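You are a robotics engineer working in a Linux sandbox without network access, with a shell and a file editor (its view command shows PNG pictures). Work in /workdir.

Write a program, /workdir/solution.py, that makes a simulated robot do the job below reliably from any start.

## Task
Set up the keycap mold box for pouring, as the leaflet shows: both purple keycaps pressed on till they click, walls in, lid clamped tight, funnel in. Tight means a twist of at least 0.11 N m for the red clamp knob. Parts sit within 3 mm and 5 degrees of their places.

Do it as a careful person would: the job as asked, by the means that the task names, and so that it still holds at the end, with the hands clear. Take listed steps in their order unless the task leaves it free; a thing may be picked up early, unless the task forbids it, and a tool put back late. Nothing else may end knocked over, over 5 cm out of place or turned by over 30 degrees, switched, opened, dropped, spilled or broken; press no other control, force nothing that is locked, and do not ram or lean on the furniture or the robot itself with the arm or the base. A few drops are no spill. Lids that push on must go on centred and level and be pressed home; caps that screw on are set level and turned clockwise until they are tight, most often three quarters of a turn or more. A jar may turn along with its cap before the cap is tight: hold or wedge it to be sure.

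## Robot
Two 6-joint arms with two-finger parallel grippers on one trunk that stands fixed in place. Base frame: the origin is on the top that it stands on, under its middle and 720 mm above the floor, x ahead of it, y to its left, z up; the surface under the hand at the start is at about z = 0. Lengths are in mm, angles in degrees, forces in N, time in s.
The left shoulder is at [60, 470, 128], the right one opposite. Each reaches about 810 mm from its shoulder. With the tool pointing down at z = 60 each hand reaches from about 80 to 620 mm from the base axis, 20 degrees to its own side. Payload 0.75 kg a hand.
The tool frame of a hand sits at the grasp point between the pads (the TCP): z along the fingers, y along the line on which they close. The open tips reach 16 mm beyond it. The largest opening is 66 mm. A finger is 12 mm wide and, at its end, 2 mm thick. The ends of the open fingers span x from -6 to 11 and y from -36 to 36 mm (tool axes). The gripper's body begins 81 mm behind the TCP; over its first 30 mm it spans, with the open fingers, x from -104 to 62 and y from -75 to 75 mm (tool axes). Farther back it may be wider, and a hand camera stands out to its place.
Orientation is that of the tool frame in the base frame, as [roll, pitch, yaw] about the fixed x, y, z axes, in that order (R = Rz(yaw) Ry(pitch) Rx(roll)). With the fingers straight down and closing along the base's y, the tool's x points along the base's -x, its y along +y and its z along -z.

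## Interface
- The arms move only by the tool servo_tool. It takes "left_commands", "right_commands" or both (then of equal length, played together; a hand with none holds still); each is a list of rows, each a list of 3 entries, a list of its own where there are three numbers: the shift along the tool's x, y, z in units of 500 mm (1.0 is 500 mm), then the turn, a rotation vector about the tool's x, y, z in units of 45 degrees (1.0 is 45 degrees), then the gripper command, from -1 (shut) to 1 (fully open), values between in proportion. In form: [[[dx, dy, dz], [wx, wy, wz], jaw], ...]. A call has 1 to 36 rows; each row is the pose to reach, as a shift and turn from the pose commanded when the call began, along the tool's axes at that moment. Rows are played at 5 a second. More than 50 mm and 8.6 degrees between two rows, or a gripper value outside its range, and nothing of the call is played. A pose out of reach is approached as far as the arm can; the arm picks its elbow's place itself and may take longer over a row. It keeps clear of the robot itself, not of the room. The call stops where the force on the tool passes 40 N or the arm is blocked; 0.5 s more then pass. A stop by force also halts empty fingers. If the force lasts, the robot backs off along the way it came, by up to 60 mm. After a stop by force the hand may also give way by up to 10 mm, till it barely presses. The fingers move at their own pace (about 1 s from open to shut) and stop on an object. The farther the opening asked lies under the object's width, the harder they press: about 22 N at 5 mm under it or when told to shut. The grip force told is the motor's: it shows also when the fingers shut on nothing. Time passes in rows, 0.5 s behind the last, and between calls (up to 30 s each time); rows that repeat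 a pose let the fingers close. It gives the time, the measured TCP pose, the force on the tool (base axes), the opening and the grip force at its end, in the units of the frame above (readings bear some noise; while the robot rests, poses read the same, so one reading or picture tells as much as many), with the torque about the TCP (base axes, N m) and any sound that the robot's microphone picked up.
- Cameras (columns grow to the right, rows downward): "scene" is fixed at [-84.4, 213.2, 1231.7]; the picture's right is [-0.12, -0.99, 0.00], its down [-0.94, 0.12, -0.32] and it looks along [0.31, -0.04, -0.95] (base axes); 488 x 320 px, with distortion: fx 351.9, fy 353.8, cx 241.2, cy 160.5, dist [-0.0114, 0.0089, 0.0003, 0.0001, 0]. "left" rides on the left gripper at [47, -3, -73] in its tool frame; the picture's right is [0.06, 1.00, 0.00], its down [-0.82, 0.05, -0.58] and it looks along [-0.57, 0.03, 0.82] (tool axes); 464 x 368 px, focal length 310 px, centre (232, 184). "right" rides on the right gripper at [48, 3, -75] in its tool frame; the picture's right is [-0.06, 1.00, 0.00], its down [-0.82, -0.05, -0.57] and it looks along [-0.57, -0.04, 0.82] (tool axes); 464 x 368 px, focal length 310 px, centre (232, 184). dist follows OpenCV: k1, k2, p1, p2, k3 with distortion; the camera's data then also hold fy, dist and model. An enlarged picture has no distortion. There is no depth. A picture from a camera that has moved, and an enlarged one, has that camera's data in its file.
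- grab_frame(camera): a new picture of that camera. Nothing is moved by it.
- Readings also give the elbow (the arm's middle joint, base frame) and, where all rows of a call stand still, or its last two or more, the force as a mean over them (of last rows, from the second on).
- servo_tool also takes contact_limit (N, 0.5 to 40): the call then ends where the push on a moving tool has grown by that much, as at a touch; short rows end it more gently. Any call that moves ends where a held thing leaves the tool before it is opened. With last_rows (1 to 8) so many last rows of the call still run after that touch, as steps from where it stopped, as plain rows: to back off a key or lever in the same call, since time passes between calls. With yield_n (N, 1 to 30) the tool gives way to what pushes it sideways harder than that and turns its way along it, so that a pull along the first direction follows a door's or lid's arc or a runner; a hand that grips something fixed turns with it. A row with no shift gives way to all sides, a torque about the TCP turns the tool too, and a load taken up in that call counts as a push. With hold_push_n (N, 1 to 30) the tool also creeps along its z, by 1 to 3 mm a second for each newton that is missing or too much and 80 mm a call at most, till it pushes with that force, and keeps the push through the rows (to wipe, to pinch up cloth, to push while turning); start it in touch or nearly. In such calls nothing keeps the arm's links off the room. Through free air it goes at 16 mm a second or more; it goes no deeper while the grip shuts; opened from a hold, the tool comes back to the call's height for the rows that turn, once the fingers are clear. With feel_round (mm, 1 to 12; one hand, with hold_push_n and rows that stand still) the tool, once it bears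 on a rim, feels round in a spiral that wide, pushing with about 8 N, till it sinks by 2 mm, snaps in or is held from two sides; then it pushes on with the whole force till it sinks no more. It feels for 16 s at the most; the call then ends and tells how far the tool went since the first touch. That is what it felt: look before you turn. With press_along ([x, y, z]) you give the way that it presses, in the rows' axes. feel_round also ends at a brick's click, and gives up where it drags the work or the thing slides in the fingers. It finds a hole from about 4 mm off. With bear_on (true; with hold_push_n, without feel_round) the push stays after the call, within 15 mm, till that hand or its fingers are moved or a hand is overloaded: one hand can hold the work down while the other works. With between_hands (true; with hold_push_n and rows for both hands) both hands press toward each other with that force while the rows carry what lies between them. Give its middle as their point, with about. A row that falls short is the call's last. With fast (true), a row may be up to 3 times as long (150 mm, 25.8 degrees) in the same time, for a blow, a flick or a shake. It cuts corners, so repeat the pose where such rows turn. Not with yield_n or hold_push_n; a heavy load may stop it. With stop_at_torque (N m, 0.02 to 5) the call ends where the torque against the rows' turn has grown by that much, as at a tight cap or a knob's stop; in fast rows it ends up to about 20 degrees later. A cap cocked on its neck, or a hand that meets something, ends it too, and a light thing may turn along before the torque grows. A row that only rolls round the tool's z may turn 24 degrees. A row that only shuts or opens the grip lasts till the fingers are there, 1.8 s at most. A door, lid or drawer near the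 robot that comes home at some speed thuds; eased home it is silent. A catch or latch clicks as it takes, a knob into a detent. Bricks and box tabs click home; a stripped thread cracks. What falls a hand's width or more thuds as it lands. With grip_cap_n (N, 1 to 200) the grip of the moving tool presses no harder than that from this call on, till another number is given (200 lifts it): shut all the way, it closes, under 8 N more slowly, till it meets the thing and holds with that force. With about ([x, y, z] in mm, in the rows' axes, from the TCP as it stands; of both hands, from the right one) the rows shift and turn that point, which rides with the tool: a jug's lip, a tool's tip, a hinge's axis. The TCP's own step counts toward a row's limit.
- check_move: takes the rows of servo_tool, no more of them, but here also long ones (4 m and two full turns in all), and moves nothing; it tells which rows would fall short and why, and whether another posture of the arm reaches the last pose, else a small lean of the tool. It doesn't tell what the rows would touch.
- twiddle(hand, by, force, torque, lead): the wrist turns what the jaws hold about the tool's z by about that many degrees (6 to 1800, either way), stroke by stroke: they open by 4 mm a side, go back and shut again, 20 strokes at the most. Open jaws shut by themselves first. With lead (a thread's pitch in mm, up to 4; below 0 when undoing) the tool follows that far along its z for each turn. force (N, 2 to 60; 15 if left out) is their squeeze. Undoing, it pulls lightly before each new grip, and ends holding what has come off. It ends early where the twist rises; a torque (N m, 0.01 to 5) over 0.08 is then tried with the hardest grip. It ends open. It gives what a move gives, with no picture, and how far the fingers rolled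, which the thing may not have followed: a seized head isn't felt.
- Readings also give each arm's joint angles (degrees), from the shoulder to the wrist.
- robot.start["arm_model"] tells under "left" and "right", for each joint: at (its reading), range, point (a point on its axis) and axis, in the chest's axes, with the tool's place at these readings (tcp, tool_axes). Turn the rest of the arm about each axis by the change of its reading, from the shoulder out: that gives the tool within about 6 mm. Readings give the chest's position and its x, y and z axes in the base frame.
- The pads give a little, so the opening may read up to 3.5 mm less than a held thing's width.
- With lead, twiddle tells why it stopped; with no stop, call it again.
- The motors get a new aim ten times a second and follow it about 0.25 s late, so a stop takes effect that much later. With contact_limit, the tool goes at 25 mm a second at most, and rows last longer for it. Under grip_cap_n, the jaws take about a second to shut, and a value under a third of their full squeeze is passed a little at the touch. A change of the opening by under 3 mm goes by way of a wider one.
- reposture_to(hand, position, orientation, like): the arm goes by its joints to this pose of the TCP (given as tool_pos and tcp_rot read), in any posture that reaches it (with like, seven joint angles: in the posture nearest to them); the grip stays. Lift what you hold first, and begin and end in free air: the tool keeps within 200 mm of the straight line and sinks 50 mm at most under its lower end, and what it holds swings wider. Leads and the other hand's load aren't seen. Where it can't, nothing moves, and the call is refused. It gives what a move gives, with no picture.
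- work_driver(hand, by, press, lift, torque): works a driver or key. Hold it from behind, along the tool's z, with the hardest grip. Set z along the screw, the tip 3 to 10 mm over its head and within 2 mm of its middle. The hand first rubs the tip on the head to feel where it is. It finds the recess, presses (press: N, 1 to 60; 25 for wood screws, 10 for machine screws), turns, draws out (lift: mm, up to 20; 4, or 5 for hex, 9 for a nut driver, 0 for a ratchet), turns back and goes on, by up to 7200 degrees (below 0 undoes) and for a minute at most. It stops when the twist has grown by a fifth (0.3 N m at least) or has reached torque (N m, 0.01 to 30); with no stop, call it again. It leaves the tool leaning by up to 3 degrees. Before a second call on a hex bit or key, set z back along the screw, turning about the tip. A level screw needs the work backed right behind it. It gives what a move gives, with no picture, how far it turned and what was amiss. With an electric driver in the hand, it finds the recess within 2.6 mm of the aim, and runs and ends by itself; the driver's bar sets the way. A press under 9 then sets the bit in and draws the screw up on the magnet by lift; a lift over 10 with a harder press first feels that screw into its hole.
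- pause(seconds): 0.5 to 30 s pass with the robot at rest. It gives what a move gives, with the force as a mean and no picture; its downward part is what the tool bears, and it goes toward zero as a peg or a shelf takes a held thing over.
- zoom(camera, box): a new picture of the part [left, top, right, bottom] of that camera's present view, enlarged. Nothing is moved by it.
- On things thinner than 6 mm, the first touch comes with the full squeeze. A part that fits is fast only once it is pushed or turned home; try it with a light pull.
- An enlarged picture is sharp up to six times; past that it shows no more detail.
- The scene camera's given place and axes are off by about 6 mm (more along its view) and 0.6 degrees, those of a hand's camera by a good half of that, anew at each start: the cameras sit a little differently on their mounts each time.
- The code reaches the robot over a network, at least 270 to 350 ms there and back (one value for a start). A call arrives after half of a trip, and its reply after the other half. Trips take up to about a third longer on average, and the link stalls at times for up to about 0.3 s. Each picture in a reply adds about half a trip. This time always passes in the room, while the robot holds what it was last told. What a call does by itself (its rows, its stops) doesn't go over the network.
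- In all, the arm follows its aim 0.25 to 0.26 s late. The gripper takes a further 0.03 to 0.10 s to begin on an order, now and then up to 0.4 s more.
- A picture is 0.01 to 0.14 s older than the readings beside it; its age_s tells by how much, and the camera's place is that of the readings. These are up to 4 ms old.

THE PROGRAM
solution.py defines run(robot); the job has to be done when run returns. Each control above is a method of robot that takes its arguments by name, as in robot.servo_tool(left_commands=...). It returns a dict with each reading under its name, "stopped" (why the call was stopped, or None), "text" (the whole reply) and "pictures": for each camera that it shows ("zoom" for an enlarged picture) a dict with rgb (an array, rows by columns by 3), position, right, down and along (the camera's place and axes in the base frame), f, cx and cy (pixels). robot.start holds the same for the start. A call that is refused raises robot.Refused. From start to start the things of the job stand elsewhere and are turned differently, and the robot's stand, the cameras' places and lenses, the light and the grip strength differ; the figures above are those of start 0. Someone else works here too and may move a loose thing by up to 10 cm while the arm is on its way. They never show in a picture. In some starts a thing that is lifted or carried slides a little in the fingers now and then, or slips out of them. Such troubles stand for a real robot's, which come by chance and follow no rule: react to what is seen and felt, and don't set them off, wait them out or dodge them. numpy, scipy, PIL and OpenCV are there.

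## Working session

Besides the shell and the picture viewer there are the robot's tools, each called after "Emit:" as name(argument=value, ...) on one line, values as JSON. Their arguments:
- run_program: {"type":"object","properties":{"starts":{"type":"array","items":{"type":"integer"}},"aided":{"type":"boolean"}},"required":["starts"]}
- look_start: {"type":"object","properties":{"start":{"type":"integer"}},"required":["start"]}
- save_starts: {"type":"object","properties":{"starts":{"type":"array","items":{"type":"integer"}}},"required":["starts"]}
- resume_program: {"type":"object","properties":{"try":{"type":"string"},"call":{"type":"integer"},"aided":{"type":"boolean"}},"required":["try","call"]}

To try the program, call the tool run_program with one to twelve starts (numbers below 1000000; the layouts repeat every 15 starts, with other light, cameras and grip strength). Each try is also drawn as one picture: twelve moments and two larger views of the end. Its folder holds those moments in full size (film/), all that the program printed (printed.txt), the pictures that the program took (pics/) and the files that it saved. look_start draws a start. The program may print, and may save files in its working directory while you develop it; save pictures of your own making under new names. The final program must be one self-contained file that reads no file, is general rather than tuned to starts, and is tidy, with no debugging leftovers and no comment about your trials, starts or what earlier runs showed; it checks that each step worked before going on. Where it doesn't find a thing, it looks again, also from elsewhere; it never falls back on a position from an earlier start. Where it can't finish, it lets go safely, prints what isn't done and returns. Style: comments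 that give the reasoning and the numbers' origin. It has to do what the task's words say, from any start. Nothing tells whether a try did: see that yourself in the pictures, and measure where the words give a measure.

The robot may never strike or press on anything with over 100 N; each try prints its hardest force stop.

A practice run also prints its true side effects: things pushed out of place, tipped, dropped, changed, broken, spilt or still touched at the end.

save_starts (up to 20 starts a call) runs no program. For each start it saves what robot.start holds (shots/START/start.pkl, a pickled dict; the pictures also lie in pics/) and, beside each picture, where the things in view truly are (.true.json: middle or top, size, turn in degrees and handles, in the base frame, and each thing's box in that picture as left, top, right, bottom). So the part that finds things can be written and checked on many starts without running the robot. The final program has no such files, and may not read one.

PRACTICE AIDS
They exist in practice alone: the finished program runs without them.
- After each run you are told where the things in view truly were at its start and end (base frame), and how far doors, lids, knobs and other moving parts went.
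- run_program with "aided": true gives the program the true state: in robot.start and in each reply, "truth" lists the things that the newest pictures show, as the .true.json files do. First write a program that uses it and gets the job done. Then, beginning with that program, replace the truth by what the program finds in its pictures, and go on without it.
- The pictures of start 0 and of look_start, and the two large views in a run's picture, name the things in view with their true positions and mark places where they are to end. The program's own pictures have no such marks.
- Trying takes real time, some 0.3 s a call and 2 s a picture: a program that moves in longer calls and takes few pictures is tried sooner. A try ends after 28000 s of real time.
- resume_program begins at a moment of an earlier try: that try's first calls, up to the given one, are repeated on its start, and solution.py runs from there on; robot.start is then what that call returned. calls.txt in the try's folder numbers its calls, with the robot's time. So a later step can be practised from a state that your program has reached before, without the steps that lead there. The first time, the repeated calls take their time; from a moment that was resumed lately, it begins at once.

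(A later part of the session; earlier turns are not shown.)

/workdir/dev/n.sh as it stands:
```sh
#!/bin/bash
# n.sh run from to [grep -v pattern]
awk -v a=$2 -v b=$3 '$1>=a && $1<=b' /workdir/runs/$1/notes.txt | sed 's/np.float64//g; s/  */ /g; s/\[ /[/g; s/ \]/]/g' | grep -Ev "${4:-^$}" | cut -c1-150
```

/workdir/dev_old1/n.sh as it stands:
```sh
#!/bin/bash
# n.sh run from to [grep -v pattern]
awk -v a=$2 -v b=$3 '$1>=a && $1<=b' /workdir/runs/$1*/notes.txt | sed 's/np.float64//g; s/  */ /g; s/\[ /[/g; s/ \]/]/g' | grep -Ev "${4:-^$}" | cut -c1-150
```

View /workdir/pics/sheet.png

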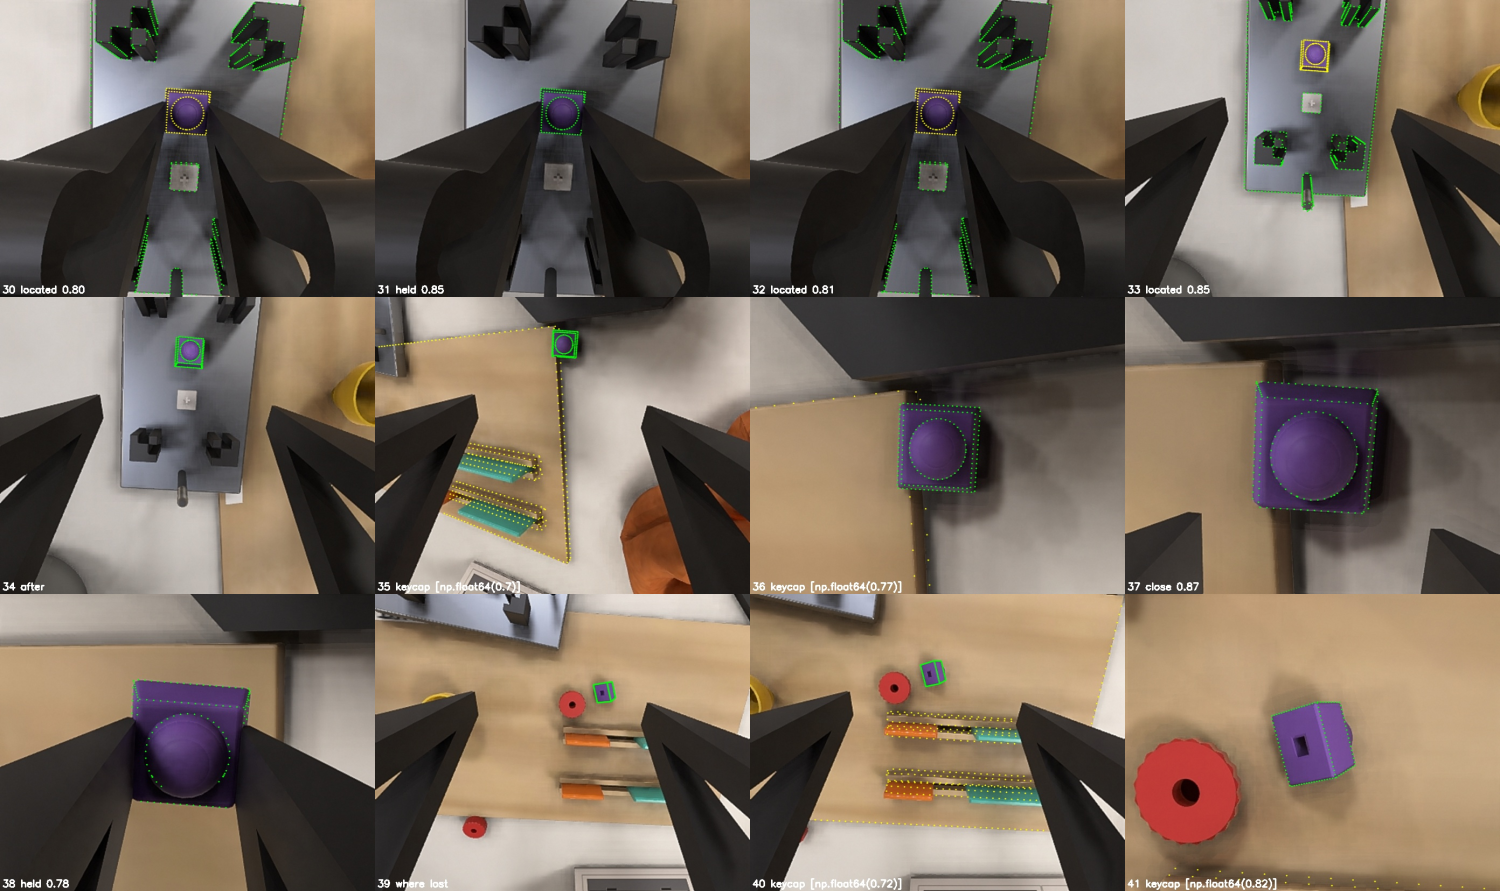

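```bash
cd /workdir && python3 - <<'EOF'
import glob,re
for f in sorted(glob.glob('runs/01[78]_*/notes.txt')):
    L=[l.replace('np.float64','') for l in open(f)]; out=[]; sl=[]; kind=''
    for i,l in enumerate(L):
        if '=====' in l: kind=l.split('=====')[1].strip()
        if ' pick keycap' in l:
            g=[x for x in L[i:i+5] if ' grip ' in x]
            if g: out.append(f"{l.split()[4]}:{g[0].split()[2]}")
        if 'slid?' in l:
            a=float(L[i-1].split()[3]); b=float(l.split()[2])
            if b>a+0.08: sl.append(f"{l.split()[0]} {kind} {a}>{b} "+re.sub(r'\s+',' ',l[l.index('['):].strip()))
    print(f[5:-10],out,*sl[:4],sep=' | ')
EOF
python3 - <<'EOF'
import pickle
for r,a,b in (('018_start1',98,103),('018_start5',114,119)):
    for e in pickle.load(open(f'/workdir/runs/{r}/log.pkl','rb')):
        if a<=e['n']<=b: print(e['n'],e['call'],e['r'].get('time'),e['r'].get('left_gripper_width'),e['r'].get('left_grip_force'),e['r'].get('left_tool_pos'))
EOF
```

```text
017_start0 | ['0.2:16.4', '0.2:16.6']
017_start1 | ['1.5:16.6', '8.2:16.3'] | 334 knob 0.72>0.82 [ -3.73 -0.08 -5.08 0.01 -34.77 0.02] | 336 knob 0.65>0.78 [-1.69 0.06 1.84 0.02 1.61 -0. ]
017_start10 | ['1.4:16.1', '0.4:16.1'] | 61 keycap 0.82>0.92 [ 0.16 0.14 -0.01 0.07 4.29 -0.2 ] | 92 keycap 0.81>0.92 [ 0.43 0.14 -0.67 0.07 4.61 -0.09] | 203 short wall 0.83>0.91 [ 0.05 0.05 -0.18 -0.05 -0.54 -0.24] | 338 knob 0.53>0.91 [-3.37 -0.13 3.81 0.06 1.7 -0.01]
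017_start11 | ['1.5:16.9', '0.4:16.8'] | 126 long wall 0.77>0.88 [ 3.34 0.1 -3.31 0.1 -0.38 -0.16] | 132 long wall 0.72>0.8 [ 3.65 0.02 -4.14 0.09 2.38 -0.43] | 138 long wall 0.7>0.83 [ 3.37 0.12 -3.38 0.02 -0.21 -0.22] | 173 long wall 0.71>0.86 [ 3.11 0.14 -4.29 -0.12 -0.1 0.08]
017_start12 | []
017_start14 | []
017_start2 | ['0.3:16.8', '0.3:16.5'] | 351 knob 0.68>0.94 [-4.01 0.3 1.73 0.01 -2.89 -0. ] | 551 knob 0.61>0.8 [-3.2 0.25 1.36 -0.18 -2.99 -0.05]
017_start3 | ['0.9:16.6', '0.6:16.5'] | 57 keycap 0.81>0.91 [ 1.3 0.18 -1.04 0.19 5.03 -0.45] | 165 long wall 0.58>0.84 [-1.82 0.17 -2.6 -0.34 -0.42 0.24] | 212 short wall 0.74>0.88 [-0.21 0.17 -2.72 -0.04 -1.43 -0.21] | 259 short wall 0.82>0.9 [ 0.3 0.13 -1.16 0.02 -0.97 -0.42]
017_start5 | ['8.2:15.3', '5.8:16.0'] | 111 keycap 0.7>0.86 [ 1.02 0.1 -2.1 -0.02 0.23 0.27] | 153 keycap 0.63>0.78 [ 0.82 0.56 0.88 -0.29 -5.51 2.25]
017_start6 | []
017_start7 | ['0.8:16.6', '0.7:16.6'] | 362 lid 0.44>0.97 [-0.43 -0.1 -0.31 0.26 -9.02 0.17] | 415 knob 0.72>0.92 [-1.84 0.19 1.56 0.04 -2.64 0.01] | 495 knob 0.66>0.95 [-2.58 0.17 2.25 -0.07 -3.18 -0.02]
017_start8 | []
018_start1 | ['1.5:15.8', '9.6:14.7']
018_start11 | ['0.7:16.2', '0.4:16.9'] | 104 keycap 0.72>0.81 [-0.04 0.08 -1.14 -0.22 1.97 0.12] | 418 knob 0.84>0.92 [-0.83 0.15 1.49 -0.05 0.29 0. ] | 476 knob 0.81>0.9 [-1.17 0.19 1.43 -0.03 -0.47 -0. ] | 741 funnel 0.5>0.76 [ 0.69 -1.12 -2.14 0.6 0.41 -2.09]
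018_start12 | ['0.9:16.6', '0.5:16.4'] | 436 knob 0.85>0.94 [-2.12 -0.24 1.18 -0.18 0.09 -0.02]
018_start13 | ['1.7:16.3', '1.2:16.5'] | 102 keycap 0.72>0.82 [ 0.61 0.11 -1.87 0.39 2.09 0.01] | 356 knob 0.75>0.94 [-3.12 0.11 3.35 -0.09 -0.83 0.07]
018_start14 | ['0.3:16.4', '6.9:15.1'] | 242 short wall 0.66>0.94 [-0.28 0.02 3.47 0.04 -0.18 0.11] | 365 knob 0.6>0.87 [-2.25 0.07 3.49 -0.14 -1.35 0.1 ] | 415 knob 0.73>0.82 [ -4.02 -0.08 -4.1 -0.07 -34.74 -0.08] | 423 knob 0.76>0.87 [ 3.02 0.13 5.34 0.08 34.81 0.03]
018_start2 | ['1.0:16.1', '0.5:16.6'] | 388 knob 0.82>0.91 [-0.97 0.21 2.28 -0.09 -0.25 -0. ] | 422 knob 0.72>0.83 [-1.96 0.22 2.22 -0.14 -2.71 -0.04]
018_start4 | ['0.6:15.9', '0.4:16.1'] | 147 long wall 0.82>0.9 [-0.3 0. 1.69 -0.03 -0.27 -0.1 ] | 203 long wall 0.71>0.88 [-0.48 -0.05 2.24 -0.07 -0.08 -0.3 ] | 377 knob 0.82>0.94 [-2.15 0.01 2.33 0.11 -2. 0.12]
018_start5 | ['3.7:16.0', '9.7:14.8']
018_start6 | ['0.9:16.1', '2.9:16.3']
018_start7 | ['0.6:16.5', '0.6:16.5'] | 65 keycap 0.75>0.84 [ 0.1 0.07 -0.07 0.24 1.75 0.08] | 67 keycap 0.83>0.95 [ 0.01 0.06 -0.51 -0.09 -4.52 -0.05] | 383 knob 0.85>0.96 [-1.38 0.13 2.15 -0.06 -0.21 -0.01] | 425 knob 0.84>0.96 [-1.64 0.19 2. -0.01 -0.9 -0. ]
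018_start8 | ['0.5:16.0', '3.3:16.3'] | 152 long wall 0.66>0.87 [ 0.98 0.17 2.8 -0.1 2.19 -0.28]
018_start9 | ['0.5:16.1', '1.8:16.6'] | 105 keycap 0.78>0.87 [ 0.42 0.34 -0.74 0.54 -4.41 -0.56] | 392 knob 0.71>0.84 [-1.63 0.03 2.65 -0.21 -0.78 -0.01]
98 servo_tool 309.7 22.2 0.0 [360.6, 343.6, 29.7]
99 servo_tool 311.7 14.7 33.2 [360.6, 343.6, 29.8]
100 servo_tool 313.4 14.7 33.1 [360.0, 343.5, 40.8]
101 servo_tool 315.2 14.7 32.9 [359.2, 344.0, 89.4]
102 zoom None None None None
103 servo_tool 317.4 0.1 25.0 [359.1, 335.6, 90.2]
114 servo_tool 335.4 25.8 0.1 [192.1, 451.1, 26.9]
115 servo_tool 337.5 14.8 32.8 [192.1, 451.3, 27.0]
116 servo_tool 339.1 14.8 32.8 [191.9, 449.4, 40.2]
117 servo_tool 341.0 14.8 33.1 [190.3, 450.5, 87.9]
118 zoom None None None None
119 servo_tool 349.3 0.3 26.0 [218.8, 251.4, 104.1]
```

```bash
cd /workdir && dev/n.sh 018_start14 228 250 "v[0-9]|located|free|level|leaning"; echo; dev/n.sh 018_start8 112 200 "v[0-9]|located|down"; echo; dev/n.sh 018_start4 140 205 "v[0-9]|located|free|level|leaning|down"
```

```text
230 pick short wall left 1.5 score 0.93 lean 1.0 tilt 1.0 height -1.86 [0.03 -0.33 -1.77 -2.04 -1.54 -0.4]
230 TRUE [290.0, 337.0, 24.0] -90.0 0 est-true [-10.09 -2.17 -1.64]
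236 at [-1.2 0.1 0.02 0.22 0.15 -0.15]
237 grip 3.7 27.5 [-1.01 -0.3 0.19 0.12 0.06 -0.24]
240 in hand 0.91 198 [-0.4 0.05 -0.27 -0.09 0.22 0.15] opening 3.7
240 TRUE rel [-138. 59. 78.] yaw 0.0 tilt 1 base [231.0, 198.0, 40.0] -90.0 0 est rel [137.86 -57.65 78.76]
242 in hand 0.66 189 [0.45 0.02 0.1 0.02 -0.31 0.03] opening 3.7
242 slid? 0.94 190 [-0.28 0.02 3.47 0.04 -0.18 0.11]
242 TRUE rel [-45. -3. 98.] yaw 90.0 tilt 1 base [231.0, 198.0, 40.0] -90.0 0 est rel [45.3 2.33 98.53]
248 in hand 0.93 189 [-0.01 0. 0. 0. -0.03 -0.] opening 3.7
248 TRUE rel [-45. 0. 69.] yaw 90.0 tilt 0 base [231.0, 198.0, 40.0] -90.0 0 est rel [44.17 -0.17 68.28]
248 lined up [0.66 37.05]
249 down 31.0 0.0 False [0.54 30.42] [0.8, -1.3, 4.2]
250 down 29.0 0.0 False [0.82 28.32] [-0.1, -1.0, 3.9]

113 in hand 0.85 237 [0.39 -0.07 0.17 0.2 -0.04 -1.04] opening 15.9
113 TRUE rel [-16.28 0.18 32.] yaw -269.0 tilt 7 base [160.0, 141.0, 38.0] 170.0 3 est rel [-15.87 -0.63 33.98]
113 lined up [1. 7.74]
119 in hand 0.85 237 [0.39 -0.09 0.16 0.18 -0.03 -1.05] opening 15.9
119 TRUE rel [-16.28 0.18 33.] yaw -269.0 tilt 7 base [160.0, 141.0, 38.0] 170.0 3 est rel [-15.68 0.02 33.76]
119 lined up [1. 8.24]
125 in hand 0.91 237 [0.35 -0.07 0.26 0.22 -0.09 -1.25] opening 15.9
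125 TRUE rel [-16.1 -0.81 32.] yaw -269.0 tilt 7 base [160.0, 141.0, 38.0] 170.0 3 est rel [-16.85 -1.23 33.16]
125 lined up [1.97 7.02]
126 TRUE rel [-15.47 1.33 26.] yaw -269.0 tilt 7 base [161.0, 141.0, 38.0] 170.0 2 est rel [-15.08 0.91 27.03]
127 HEARD snap
127 TRUE rel [-15.29 0.35 26.] yaw -269.0 tilt 6 base [161.0, 140.0, 38.0] 170.0 2 est rel [-15.26 0.98 26.8]
133 in place 0.9 339 [-0.15 -0.01 -0.89 -0.01 -0.01 0.79]
133 ===== long wall
136 free 0.81 370 [0.02 -0.05 -0.05 -0.05 -0. -0.02] tilt 4.56 z 3.8
136 level 7.0 0.69 [-2.56 2.95 3.14 3.47 2.76 0.96] z 6.99
136 leaning 0.75 [-1.53 5.1 5.75 4.62 -0.69 1.47] tilt 3.66
140 free 0.95 330 [-0.46 -0.48 -0.18 -0.82 1.18 0.02] tilt 1.46 z 6.82
140 level 7.0 0.9 [0.38 -0.26 0.05 -0.05 -0.23 0.1] z 7.05
140 leaning 0.92 [-0.48 -0.29 0.25 -0.6 1.15 0.03] tilt 1.31
140 pick long wall left 0.5 score 0.9 lean 0.3 tilt 0.3 height -0.07 [0.22 -0.23 0.05 -0.05 -0.23 0.1]
140 TRUE [280.0, 370.0, 24.0] -90.0 0 est-true [-6.15 3.42 0.05]
146 at [0.96 0.49 -0.6 0.24 0.19 0.09]
147 grip 4.0 30.9 [0.62 0.42 -0.57 0.34 0.18 0.1]
150 in hand 0.9 258 [0.02 0.06 0.42 0.02 -0.21 -0.19] opening 4.0
150 TRUE rel [-79.22 -247.52 80.] yaw -260.0 tilt 0 base [160.0, 140.0, 38.0] 170.0 3 est rel [-79.05 -249.64 74.29]
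152 in hand 0.66 261 [1.06 -0.04 0.23 -0.28 0.77 -0.03] opening 4.0
152 slid? 0.87 264 [0.98 0.17 2.8 -0.1 2.19 -0.28]
152 TRUE rel [-0.52 20.22 98.] yaw -180.0 tilt 0 base [160.0, 140.0, 38.0] 170.0 3 est rel [-4.16 19.85 96.84]
158 in hand 0.88 266 [0.01 0.05 -0.01 -0.04 0.04 -0.03] opening 4.0
158 TRUE rel [0.93 23.52 69.] yaw -180.0 tilt 3 base [160.0, 140.0, 38.0] 170.0 3 est rel [-0.45 23.88 68.1]
158 lined up [0.87 37.2]
169 TRUE rel [-0.23 24.33 30.] yaw -180.0 tilt 3 base [161.0, 140.0, 38.0] 170.0 3 est rel [-0.62 24.09 29.66]
175 in place 0.78 235 [-0.02 0.35 0.03 -0.77 -0.13 0.18]
175 ===== long wall
178 free 0.91 290 [0.26 0.96 -2.57 2.92 -0.09 0.24] tilt 19.37 z 9.43
178 level 7.0 0.66 [-2.14 9.34 -5.02 21.69 4.48 0.74] z 6.98
182 free 0.76 270 [-2.65 -2.39 0.2 -3.09 4.69 -0.78] tilt 21.9 z 9.64
182 level 7.0 0.87 [-2.59 0.88 -2.55 18.76 4.77 0.76] z 6.88
182 pick long wall left 1.2 score 0.87 lean 0.02 tilt 0.02 height -0.13 [0.56 -11.61 -1.97 18.76 4.77 0.76]
182 TRUE [335.0, 370.0, 24.0] -90.0 0 est-true [-6.61 3. -0.12]
182 TROUBLE the long wall doesn't lie as it seemed
187 TROUBLE the long wall isn't where it was
191 free 0.89 330 [-0.07 1.37 1.67 1.74 -0.11 0.1] tilt 1.26 z 6.63
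191 level 7.0 0.87 [-0.31 1.64 1.93 2.54 0.48 0.15] z 6.9
191 leaning 0.88 [-0.09 1.58 2.28 1.93 -0.16 0.12] tilt 1.16
195 free 0.91 330 [-0.1 -0.36 -0.17 -0.77 -0.37 -0.1] tilt 1.1 z 6.73
195 level 7.0 0.84 [-0.34 -0.13 0.08 -0.03 0.07 -0.11] z 6.98
195 leaning 0.88 [-0.12 -0.18 0.27 -0.58 -0.4 -0.09] tilt 0.97
195 pick long wall left 0.6 score 0.84 lean 0.24 tilt 0.24 height -0.15 [-0.28 -0.11 0.08 -0.03 0.07 -0.11]
195 TRUE [335.0, 370.0, 24.0] -90.0 0 est-true [-6.42 3.41 -0.02]

143 at [-0.39 0.31 -0.58 -0.01 0.16 -0.05]
144 grip 3.6 33.1 [-0.29 0.22 -0.39 -0.02 0.06 -0.06]
147 in hand 0.82 231 [0.04 0. 0.92 -0.01 0.15 -0.09] opening 3.6
147 slid? 0.9 231 [-0.3 0. 1.69 -0.03 -0.27 -0.1]
147 TRUE rel [-0.72 251.45 78.] yaw -96.0 tilt 0 base [307.0, 119.0, 40.0] 6.0 0 est rel [-0.82 251.02 78.53]
149 in hand 0.78 231 [0.01 -0.01 1.03 -0.01 0.23 -0.2] opening 3.6
149 slid? 0.86 231 [-0.27 -0.02 1.91 -0.01 -0.09 -0.19]
149 TRUE rel [-2.57 23.4 101.] yaw -180.0 tilt 0 base [307.0, 119.0, 40.0] 6.0 0 est rel [-1.88 23.57 100.34]
155 in hand 0.87 231 [-0.03 -0.01 -0.02 -0. -0.02 0.01] opening 3.6
155 TRUE rel [1.51 23.97 69.] yaw -180.0 tilt 0 base [307.0, 119.0, 40.0] 6.0 0 est rel [1.02 23.91 69.27]
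155 lined up [1.3 38.06]
161 in hand 0.88 231 [-0.05 -0.01 -0. 0. -0.02 0.02] opening 3.6
161 TRUE rel [0.62 25.07 68.] yaw -180.0 tilt 0 base [307.0, 119.0, 40.0] 6.0 0 est rel [0.91 25.37 67.81]
161 lined up [1.88 36.71]
167 in hand 0.88 231 [-0. -0. -0.03 0. -0.01 -0.] opening 3.6
167 TRUE rel [-0.58 23.19 68.] yaw -180.0 tilt 0 base [307.0, 119.0, 40.0] 6.0 0 est rel [-0.46 23.41 67.79]
167 lined up [0.98 36.71]
178 TRUE rel [0.42 23.08 31.] yaw -180.0 tilt 0 base [307.0, 119.0, 40.0] 6.0 0 est rel [0.22 23.36 30.36]
184 in place 0.72 246 [0.09 -0.14 0.35 0.3 0.18 0.24]
184 ===== long wall
191 pick long wall left 0.6 score 0.87 lean 0.06 tilt 0.06 height 0.09 [0.15 -1.18 0.13 0.06 -0. -0.09]
191 TRUE [335.0, 370.0, 24.0] -90.0 0 est-true [-4.38 0.75 0.13]
197 at [-0.37 0.47 -0.75 -0.05 0.22 0.12]
198 grip 3.8 32.7 [-0.26 0.37 -0.55 -0.05 0.22 0.12]
201 in hand 0.82 231 [-0.11 -0.04 1. -0.07 0.2 -0.26] opening 3.8
201 slid? 0.87 231 [-0.48 -0.04 1.83 -0.09 -0.2 -0.28]
201 TRUE rel [53.09 246.8 78.] yaw -96.0 tilt 0 base [307.0, 119.0, 40.0] 6.0 0 est rel [53.18 246.99 78.59]
203 in hand 0.71 231 [-0.16 -0.04 0.8 -0.06 0.14 -0.3] opening 3.8
203 slid? 0.88 231 [-0.48 -0.05 2.24 -0.07 -0.08 -0.3]
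203 TRUE rel [-2.3 -21.88 100.] yaw -180.0 tilt 1 base [307.0, 119.0, 40.0] 6.0 0 est rel [-1.78 -21.22 100.43]
```

```bash
cd /workdir/dev && wc p[0-9]*.py rec.py && cat p9_job.py
```

```text
    10     26    219 p0_head.py
    97    341   2629 p1_geometry.py
   149   1069   8109 p2_shape.py
   171   1145   7896 p3_models.py
   194   1357  10260 p4_fit.py
    86    672   5041 p4a_kinds.py
   126    990   7385 p4b_find.py
    46    353   2695 p5_chain.py
   185   1226   9735 p6_arm.py
   382   2620  22582 p7_bench.py
   150   1066   8284 p8_job.py
   521   3012  25773 p9_job.py
    56    478   3614 rec.py
  2173  14355 114222 total
# ======================================================================================
# The job
# ======================================================================================

# Where a part is aimed at in one try after another, along and across the fingers' gap. The slots
# and holes forgive about 1.2 mm, and a picture tells the first of these two ways less well.
AIMS = [(0, 0), (0, 0), (1.8, 0), (-1.8, 0), (0, 1.4), (0, -1.4), (3.6, 0), (-3.6, 0)]
TIGHT = 0.21        # N m as read: the 0.11 asked for, and up to 0.1 of the wrist's friction and noise
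NEARLY_DOWN = 1850  # degrees of a knob, which then has 0.7 mm of its thread left


def blocked(arm):
    """Whether something holds the hand up. In free air it stays within 1.3 mm of its goal and reads up to 6 N."""
    return arm.pose[2, 3] - arm.goal[2, 3] > 2.3 and arm.push > 7


class Job(Planner):
    def __init__(self, robot):
        super().__init__(robot)
        self.lost = None        # where a part left the fingers that hasn't been seen since
        self.tried = []         # where parts were when the hands set out to take them
        self.turned = [0, 0]    # how far each knob has been screwed on, in degrees

    # ---------------------------------------------------------------- taking a part

    def find(self, kind):
        """The handiest loose part of a kind. If none is known, look from ever more places."""
        def known():
            return [thing for thing in self.loose if thing.kind is kind]

        def bother(thing):
            failures = sum(norm(thing.middle - point) < 30 for point in self.tried)
            return norm(thing.middle - self.mold.middle) + 300 * failures + 1000 * (thing.score < 0.2)

        near = self.mold.middle
        if self.lost is not None:
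            near, self.lost = self.lost * (1, 1, 0), None
            self.loose = [thing for thing in self.loose if thing.kind is not kind]
            self.notice(kind, self.overview())
            for picture in self.views(near, 1, 260):
                seen = self.notice(kind, picture)
                show(picture, [one.solid for one in seen], "where lost")
        if not known():
            self.notice(kind, self.overview())
        # At 290 mm a hand's camera sees 430 by 340 mm, so these views overlap by half.
        grid = np.array(list(itertools.product((110, 280, 450), range(-250, 600, 165), [10])))
        for point in sorted(grid, key=lambda point: norm(point - near)):
            if not known():
                for picture in self.views(point, 1, 290):
                    seen = self.notice(kind, picture)
                    show(picture, [one.solid for one in seen], "sweep")
        if not known():
            raise Trouble(f"no {kind.name} is to be seen")
        thing = min(known(), key=bother)
        self.tried.append(thing.middle)
        return thing

    def notice_anew(self, thing, picture):
        """The part as a picture shows it, however it lies now, or None. Someone may have moved it."""
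        self.loose.remove(thing)
        if thing.kind is LID:
            seen = [thing] * self.locate(thing, picture)
            self.loose += seen
        else:
            seen = self.notice(thing.kind, picture)
        show(picture, [one.solid for one in seen] + [self.board.solid], f"{thing.kind.name} {[round(one.score, 2) for one in seen]}")
        return min(seen, key=lambda one: norm(one.middle - thing.middle), default=None)

    def find_again(self, thing, picture):
        """Find a part anew in a hand's picture, and in an enlarged one if it doesn't plainly stand upright."""
        board = self.board
        board.pose = flat(fit(board.shape, board.pose, picture, 8, (4, 4, 0.5, 0.1, 0.1, 0.6), others=[self.mold.solid]).pose)
        found = self.notice_anew(thing, picture)
        if found and (found.score < 0.7 or tilt(found.pose) > 8):
            picture = picture.arm.look_at(found.corners, 40)
            found = self.notice_anew(found, picture)
        if not found:
            self.mirages.append(thing)
            raise Trouble(f"the {thing.kind.name} isn't where it was")
        self.settle(found, picture, 3)
        return found

    def get_over(self, thing, place):
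        """Bring a hand over a part, planning anew with each look at it. Gives the part and the plan."""
        plan = self.plan(thing, place)
        if plan is None:        # a closer look may show that it lies otherwise
            for picture in self.views(thing.middle, 3):
                thing = self.find_again(thing, picture)
                if plan := self.plan(thing, place, picture.arm):
                    break
        for _ in range(4):
            if plan is None:
                break
            arm, before = plan.arm, thing.middle
            self.use(arm)
            arm.jaw = OPEN
            self.travel(arm, drawn_back(plan.pick))
            thing = self.find_again(thing, arm.look())
            plan = self.plan(thing, place, arm)
            if plan and plan.arm is arm and norm(thing.middle - before) < 30:
                return thing, plan
        raise Trouble(f"no grasp takes the {thing.kind.name} to its place")

    def pick(self, thing, place):
        """Take a part up, in a grasp that brings it to its place or on its way there. Gives the arm."""
        thing, plan = self.get_over(thing, place)
        kind, arm, grasp = thing.kind, plan.arm, plan.grasp
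        arm.jaw = plan.opening
        self.travel(arm, drawn_back(plan.pick))
        arm.move(plan.pick @ shift(z=-32))
        arm.set_jaw(plan.opening)
        picture = arm.look_at(thing.corners, 30)
        self.settle(thing, picture, 4)
        show(picture, [thing.solid], f"close {thing.score:.2f}")
        if thing.score < 0.75:
            thing = self.find_again(thing, picture)
        T = min((thing.pose @ twin @ grasp.pose for twin in kind.twins), key=lambda T: apart(T, plan.pick)[1])
        note("pick", kind.name, arm.side, round(plan.cost, 1), "score", thing.score, "lean", 180 - tilt(T), "tilt", tilt(thing.pose), "height", self.height(thing), d6(T, plan.pick))
        truth(thing, arm)
        distance, turned = apart(T, plan.pick)
        if thing.score < 0.45 or distance > 10 or turned > 18:
            raise Trouble(f"the {kind.name} doesn't lie as it seemed")
        arm.approach(T, -32 * T[:3, 2], stay=True)
        note("  at", d6(arm.pose, T))
        arm.set_jaw(0)
        note("  grip", arm.opening, arm.reply[arm.side + "_grip_force"], d6(arm.pose, T))
        # The pads give, so the opening reads up to 3.5 mm less than the part's width.
        if not -3.6 < arm.opening - grasp.width < 2:
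            raise Trouble(f"the fingers didn't close on the {kind.name} as they should")
        self.loose.remove(thing)
        arm.grasp, arm.source = grasp, T @ inv(grasp.pose)
        held = inv(arm.pose) @ arm.source
        held[1, 3] = inv(grasp.pose)[1, 3]      # the fingers centre the part between them
        arm.load = Thing(kind.shape, held, kind)
        arm.move(shift(z=14) @ T, 5)
        arm.move(shift(z=60) @ T, 15)
        if not self.see_load(arm, arm.look_at(apply(arm.pose, arm.load.corners), 40)):
            self.set_down(arm, T)
            raise Trouble(f"the {kind.name} wasn't in the fingers as it should be")
        self.tried.pop()
        return arm

    @staticmethod
    def check_grip(arm):
        if arm.opening < 2:     # the thinnest part is 5 mm
            raise Trouble(f"the {arm.load.kind.name} has slipped out of the fingers")

    def see_load(self, arm, picture):
        """Find how the part sits in the fingers. Tells whether it was found.

        A picture tells depth poorly, so the part counts as being where it was gripped, unless it fits
        clearly better slid along the pads or turned between them.
        """
        self.check_grip(arm)
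        load, view = arm.load, picture.seen_from(arm.pose)
        best = fit(load.shape, load.anchor, view, 3, (0.7, 0.3, 0.4, 0.5, 0.5, 1), load.kind.paint)
        note("  in hand", round(best.score, 2), best.count, d6(best.pose, load.anchor), "opening", arm.opening)
        if best.score < 0.85:
            pads = shift(TIP_X, 0, TIP_Z - 4)
            starts = [shift(x, 0, z) @ pads @ turn(EY, turned) @ inv(pads) @ load.anchor
                      for x in (0, -7, 7) for z in (0, 6) for turned in range(-45, 46, 15)]
            moved = best_of(fit(load.shape, start, view, 5, (4, 0.4, 5, 0.7, 8, 1.5), load.kind.paint) for start in starts)
            note("  slid?", round(moved.score, 2), moved.count, d6(moved.pose, load.anchor))
            if moved.score > max(best.score + 0.08, 0.5):
                best, load.anchor = moved, moved.pose
        show(picture, [(load.shape, arm.pose @ best.pose)], f"held {best.score:.2f}")
        truth(load, arm, self.mold, best.pose)
        if best.score > 0.4:
            load.pose = best.pose
        return best.score > 0.4

    # ---------------------------------------------------------------- letting go of it

    def let_go(self, arm):
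        """Ease the press, open the fingers a little and draw them back."""
        arm.go_on(shift(z=-0.5) @ arm.pose, step=4)
        arm.load = None
        arm.set_jaw(min(arm.grasp.width + RELEASE, OPEN))
        self.withdraw(arm)

    @staticmethod
    def withdraw(arm):
        T = arm.pose
        arm.move(T @ shift(z=-15), 5)
        arm.move(drawn_back(T), 15)

    def set_down(self, arm, T):
        """Lower the held part till it touches, which should be near the tool pose T, and let go of it."""
        arm.approach(shift(z=6) @ T, 18 * EZ)
        for height in range(2, -9, -2):
            arm.go_on(shift(z=height) @ T)
            if blocked(arm):
                break
        self.check_grip(arm)
        self.loose.append(Thing(arm.load.shape, arm.pose @ arm.load.pose, arm.load.kind))
        note("  set down at", height)
        truth(self.loose[-1], arm)
        self.let_go(arm)

    def put_aside(self, arm, place):
        """Set the held part down on a free spot, so that it can be taken anew."""
        station = self.station_for(arm, place)
        note("station", station[:3, 3], tilt(station), station is arm.source)
        self.travel(arm, above(station @ inv(arm.load.pose), apply(station, arm.load.shape.corners)[:, 2].min()))
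        self.see_load(arm, arm.look())
        self.set_down(arm, station @ inv(arm.load.pose))

    # ---------------------------------------------------------------- putting it in

    def see_both(self, arm):
        """Find the held part and the mold in one picture, so that the arm's errors drop out."""
        picture = arm.look()
        self.see_load(arm, picture)
        before = self.mold.pose
        if not self.locate(self.mold, picture, [(arm.load.shape, arm.pose @ arm.load.pose)]):
            self.rise(arm)
            self.seek_mold()
            raise Trouble("the mold wasn't where it had been")
        if apart(self.mold.pose, before)[0] > 20:
            raise Trouble("the mold has been moved")

    def tool_at(self, arm, place, height):
        """The tool's pose that holds the part this far above a place."""
        return self.mold.pose @ shift(z=height) @ place @ inv(arm.load.pose)

    def miss(self, arm, place):
        """How far the held part is beside a place, at the worst end of its foot, and how far above it."""
        kind = arm.load.kind
        foot = kind.shape.corners[kind.shape.corners[:, 2] < 1] * (not kind.round)
        off = apply(inv(self.mold.pose) @ arm.pose @ arm.load.pose, foot) - apply(place, foot)
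        return np.linalg.norm(off[:, :2], axis=1).max(), off[:, 2].mean()

    def line_up(self, arm, place):
        """Bring the held part just above where it goes in."""
        kind = arm.load.kind
        T = above(self.tool_at(arm, place, 0), self.mold.pose[2, 3] + place[2, 3])
        if kind is LID:     # it hides the mold, so the look is taken from beside it
            T = max((shift(z=up) @ T @ shift(y=y) for y in (85, -85) for up in (20, 0)),
                    key=lambda P: min(arm.room(P), self.clearance(P, OPEN, load=arm.load), 8))
        self.travel(arm, T)
        self.see_both(arm)
        for _ in range(3):
            arm.approach(self.tool_at(arm, place, kind.entry + 4), 18 * self.mold.pose[:3, 2])
            if kind is not LID:
                self.see_both(arm)
            note("  lined up", np.array(self.miss(arm, place)))
            if self.miss(arm, place)[0] < 0.9:
                break

    def press(self, arm, place, height, circle=0.0):
        """Lower the held part to a height, after circling there if asked. Tells whether something holds it up."""
        around = [apply(turn(EZ, a), circle * EX) for a in range(0, 720, 45) if circle]
        feet = apply(self.mold.pose @ shift(z=height) @ place, around + [0 * EX])
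        # The tool keeps its attitude: a degree's turn back through the joints' slack would put it 3 mm off.
        attitude = arm.goal[:3, :3]
        arm.go_on(*[pose(attitude, foot - attitude @ arm.load.pose[:3, 3]) for foot in feet])
        note("  down", height, circle, blocked(arm), np.array(self.miss(arm, place)), arm.reply[arm.side + "_wrist_force"])
        if circle or blocked(arm): truth(arm.load, arm, self.mold)
        self.check_grip(arm)
        return blocked(arm)

    def push_home(self, arm, place):
        """Lower the held part into its place. Tells whether it got there."""
        kind = arm.load.kind
        if kind is KEYCAP:      # it clicks at 12 to 20 N
            arm.clicked = False
            for height in range(-3, -25, -3):
                self.press(arm, place, height)
                if arm.clicked or arm.push > 24:
                    break
            return arm.clicked
        # In short steps at first, as a wall that catches at one end turns in the fingers at about 7 N.
        entered = max(kind.entry - 11, kind.seat + 2)
        for height in np.r_[np.arange(kind.entry - 2, entered, -2), np.arange(kind.seat - 5, entered, 5)[::-1]]:
            if (self.press(arm, place, height) and self.miss(arm, place)[1] > kind.seat + 1.5
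                    and self.press(arm, place, height, circle=2.5)):
                break
        # The heights are known to about 2 mm, so a part that stops over 3 mm high is caught on something.
        reached = self.miss(arm, place)[1]
        if reached > kind.seat + 3.2:
            return False
        if not blocked(arm):
            self.press(arm, place, reached - 5)
        return True

    def insert(self, arm, place):
        """Put the held part into its place and let go of it. Tells whether that could be done in this grasp."""
        kind = arm.load.kind
        for aside in AIMS:
            twin = self.place_options(arm, kind, arm.load.pose, arm.grasp.width, self.mold.pose @ place, lenient=1.5)[1]
            if twin is None or not arm.grasp.direct:
                break
            aim = place @ twin @ shift(*aside)
            self.line_up(arm, aim)
            if self.push_home(arm, aim):
                self.let_go(arm)
                return True
            arm.move(self.tool_at(arm, aim, kind.entry + 15), 5)
        return False

    def height_in_place(self, kind, place, picture):
        """How far above its place a picture shows a part, or None if it doesn't show it there."""
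        expected = shift(z=kind.seat / 2) @ place
        if not self.locate(self.mold, picture, [(kind.shape, self.mold.pose @ expected)]):
            return None
        in_front = [] if kind is KNOB else [(self.mold.shape, np.eye(4))]
        part = fit(kind.shape, expected, picture.seen_from(self.mold.pose), 4, (0.5, 0.5, 4, 1, 1, 1), kind.paint, in_front)
        note("  in place", round(part.score, 2), part.count, d6(part.pose, place))
        show(picture, [(kind.shape, self.mold.pose @ part.pose)], "after")
        off = difference(part.pose, place)
        return off[2] if part.score > 0.5 and norm(off[:2]) < 2.5 and tilt(part.pose) < 4 else None

    def seen_below(self, height, kind, place, arm=None):
        """Whether a part is seen in its place and lower than a height, by an arm that is there or from other sides."""
        if arm is not None:
            arm.set_jaw(OPEN)
        for picture in itertools.chain([arm.look()] if arm else [], self.views(apply(self.mold.pose, place[:3, 3]), 2)):
            seen = self.height_in_place(kind, place, picture)
            if seen is not None and seen < height:
                return True
        return False

    def bring(self, kind, place):
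        """Bring a part into its place, from wherever it is now. It may have to be set down on the way."""
        for _ in range(5):
            arm = next((arm for arm in self.arms if arm.load is not None), None)
            if arm is None:
                # What slipped out over the mold may have fallen into place; a keycap has to click, though.
                near = self.lost is not None and norm(self.lost - self.mold.middle) < 150
                if near and kind is not KEYCAP and self.seen_below(kind.seat + 2.5, kind, place):
                    self.lost = None
                    return
                arm = self.pick(self.find(kind), place)
            self.use(arm)
            if not self.insert(arm, place):
                self.put_aside(arm, place)
                continue
            self.lost = self.mold.middle
            if not self.seen_below(kind.seat + 2.5, kind, place, arm):
                break
            self.lost = None
            return
        raise Trouble(f"the {kind.name} doesn't get into its place")

    # ---------------------------------------------------------------- screwing the knobs down

    def over_knob(self, knob):
        """The tool's pose, with its axis on the stud, in which the fingertips reach 7 mm down a knob's side."""
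        height = max(THREAD - self.turned[knob] / 360, 0)
        return self.mold.pose @ KNOB.places[knob] @ shift(z=height + KNOB_HEIGHT - 7 + TIP_Z) @ turn(EY, 180)

    def get_over_knob(self, knob):
        """Bring a hand over a knob and look at it. Gives the arm and the rolls of the wrist that it may take."""
        T = self.over_knob(knob)
        arm, rolls = max(((arm, self.roll_range(arm, T)) for arm in self.arms),
                         key=lambda choice: len(choice[1]) + min(choice[0].room(T), 10) - apart(choice[0].pose, T)[0] / 40)
        if len(rolls) < 8:
            raise Trouble("there is no room to turn the knob")
        # The camera looks along the tool's -x, and should have the rest of the mold in view.
        view = max((arm.rolled(T, roll) for roll in rolls), key=lambda P: P[:3, 0] @ (T[:3, 3] - self.mold.middle))
        self.use(arm)
        arm.jaw = OPEN
        self.travel(arm, drawn_back(view))
        height = self.height_in_place(KNOB, KNOB.places[knob], arm.look())
        note("  knob", knob, arm.side, rolls[0], rolls[-1], height, self.turned)
        if height is None or apart(T, self.over_knob(knob))[0] > 20:
            self.seek_mold()
            raise Trouble("the knob wasn't where it had been")
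        if height > max(THREAD - self.turned[knob] / 360, 0) + 3:      # it has not followed the fingers
            self.turned[knob] = 360 * max(THREAD - height, 0)
        return arm, rolls

    def grip_knob(self, arm, knob, roll, depth):
        """Grip a knob with the wrist rolled back, and bear down on it so that the mold doesn't turn along."""
        arm.jaw = KNOB_OPENING
        arm.roll(arm.joints[5] - roll, 23)
        T = arm.rolled(self.over_knob(knob), roll)
        if apart(arm.pose, T)[0] > 2:
            arm.approach(T, 22 * EZ, stay=True)
        arm.set_jaw(0)
        note("  gripped", arm.opening, d6(arm.pose, T))
        if abs(arm.opening - 24.5) > 3:
            raise Trouble("the fingers didn't close on the knob as they should")
        arm.goal = arm.pose
        if depth:
            arm.go_on(shift(z=-depth) @ arm.goal)

    @staticmethod
    def release_knob(arm, depth):
        if depth:
            arm.go_on(shift(z=depth) @ arm.goal)
        arm.set_jaw(KNOB_OPENING)

    def spin(self, knob, limit):
        """Turn a knob on by up to three turns, to `limit` degrees in all at the most. Tells whether it resisted."""
        arm, rolls = self.get_over_knob(knob)
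        free = True
        for _ in range(min(6, int(np.ceil(950 / (rolls[-1] - rolls[0]))))):
            stroke = min(rolls[-1] - rolls[0], limit - self.turned[knob])
            if not free or stroke < 10:
                break
            # A push is needed only to catch the thread, and when the knob is about to get tight.
            depth = 0 if 0 < self.turned[knob] < NEARLY_DOWN - 10 else 3
            self.grip_knob(arm, knob, rolls[-1], depth)
            start = arm.joints[5]
            free = arm.roll(stroke, 10 if depth else 12, stop_at_torque=0.12)
            self.turned[knob] += start - arm.joints[5]
            note("  stroke", start - arm.joints[5], free, arm.twist, arm.opening, arm.push)
            truth(Thing(KNOB.shape, shift(z=TIP_Z + 7) @ turn(EY, 180), KNOB), arm, self.mold)
            self.release_knob(arm, depth * free)
        self.withdraw(arm)
        return not free

    def wrench(self, knob):
        """Turn a knob on in steps of 2 degrees, till two readings show that it is tight. Tells whether they did."""
        arm, rolls = self.get_over_knob(knob)
        self.grip_knob(arm, knob, np.clip(arm.joints[5], rolls[0] + 35, rolls[-1]), 4)
        start, readings = arm.joints[5], 0
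        for _ in range(16):
            if readings < 2:
                arm.roll(2, 2)
                readings += arm.twist > TIGHT
                note("  fine", arm.twist, arm.aim[5] - arm.joints[5], arm.push)
        self.turned[knob] += start - arm.joints[5]
        truth(Thing(KNOB.shape, shift(z=TIP_Z + 7) @ turn(EY, 180), KNOB), arm, self.mold)
        self.release_knob(arm, 4)
        self.withdraw(arm)
        return readings == 2

    def run_down(self, knob):
        """Screw a knob on till it is just above the lid."""
        for _ in range(10):
            if self.turned[knob] > NEARLY_DOWN - 10 or (self.spin(knob, NEARLY_DOWN) and self.wrench(knob)):
                return
        raise Trouble("the knob doesn't go down its thread")

    def tighten(self, knob, resists):
        """Screw a knob down till it is tight, and see that it is on the lid then."""
        for _ in range(8):
            if (resists or self.spin(knob, np.inf)) and self.wrench(knob):
                if not self.seen_below(2.5, KNOB, KNOB.places[knob]):
                    raise Trouble("the knob is stiff, but not down on the lid")
                return
            resists = False
        raise Trouble("the knob doesn't get tight")

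    def clamp(self):
        """Tighten the knobs in turn, so that the lid stays level. The second may ease the first, which is tried again."""
        for knob in (0, 1):
            self.persist(3, self.run_down, knob)
        for knob, resists in ((0, False), (1, False), (0, True)):
            self.persist(3, self.tighten, knob, resists)

    # ---------------------------------------------------------------- going on when a step fails

    def rise(self, arm):
        """Bring a hand, with what it holds, up to where it is clear of everything."""
        if arm.load is not None:
            low = apply(arm.pose, arm.load.corners)[:, 2].min()
            if low < CLEAR_HEIGHT - 10:
                arm.move(above(arm.pose, low), 8)
        elif arm.pose[2, 3] < CLEAR_HEIGHT + TIP_Z - 5:
            self.withdraw(arm)

    def recover(self):
        """Find out whether a part is still held, free an empty hand and raise both."""
        for arm in self.arms:
            if arm.load is not None:
                arm.set_jaw(0)
                if arm.opening < 2:
                    self.lost, arm.load = arm.pose[:3, 3], None
            if arm.load is None and arm.jaw == 0:
                arm.set_jaw(min(arm.opening + RELEASE, OPEN))
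            self.rise(arm)

    def persist(self, tries, step, *arguments):
        """Try a step till it works."""
        for attempt in range(tries):
            try:
                if attempt:
                    self.recover()
                return step(*arguments)
            except (Trouble, self.robot.Refused) as error:
                reason = str(error)
                note("TROUBLE", reason)
                print("!", reason[:90], end="; ")
                dump(self)
        raise Trouble(reason)

    def install(self, kind, place):
        note("=====", kind.name)
        self.persist(8, self.bring, kind, place)
        self.mold.shape.add(knob_room() if kind is KNOB else kind.shape, place)
        self.fitted.append((kind, place))

    def leave(self):
        """Set down what is still held, and draw both arms back."""
        self.recover()
        for arm in self.arms:
            if arm.load is not None:
                self.put_aside(arm, arm.load.kind.places[0])
            self.park(arm)


def work(robot):
    job = Job(robot)
    steps = [(f"{kind.name} in place", functools.partial(job.install, kind, place))
             for kind in KINDS for place in kind.places]
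    steps.insert(-1, ("knobs tight", job.clamp))
    try:
        job.persist(3, job.get_ready)
        while steps:
            steps[0][1]()
            del steps[0]
        print("The mold box is ready for pouring.")
    except Trouble as trouble:
        print(f"Stopped, as {trouble}. Not done:", ", ".join(name for name, _ in steps))
    try:
        job.persist(3, job.leave)
    except Trouble as trouble:
        print(f"The arms are not drawn back, as {trouble}.")
```

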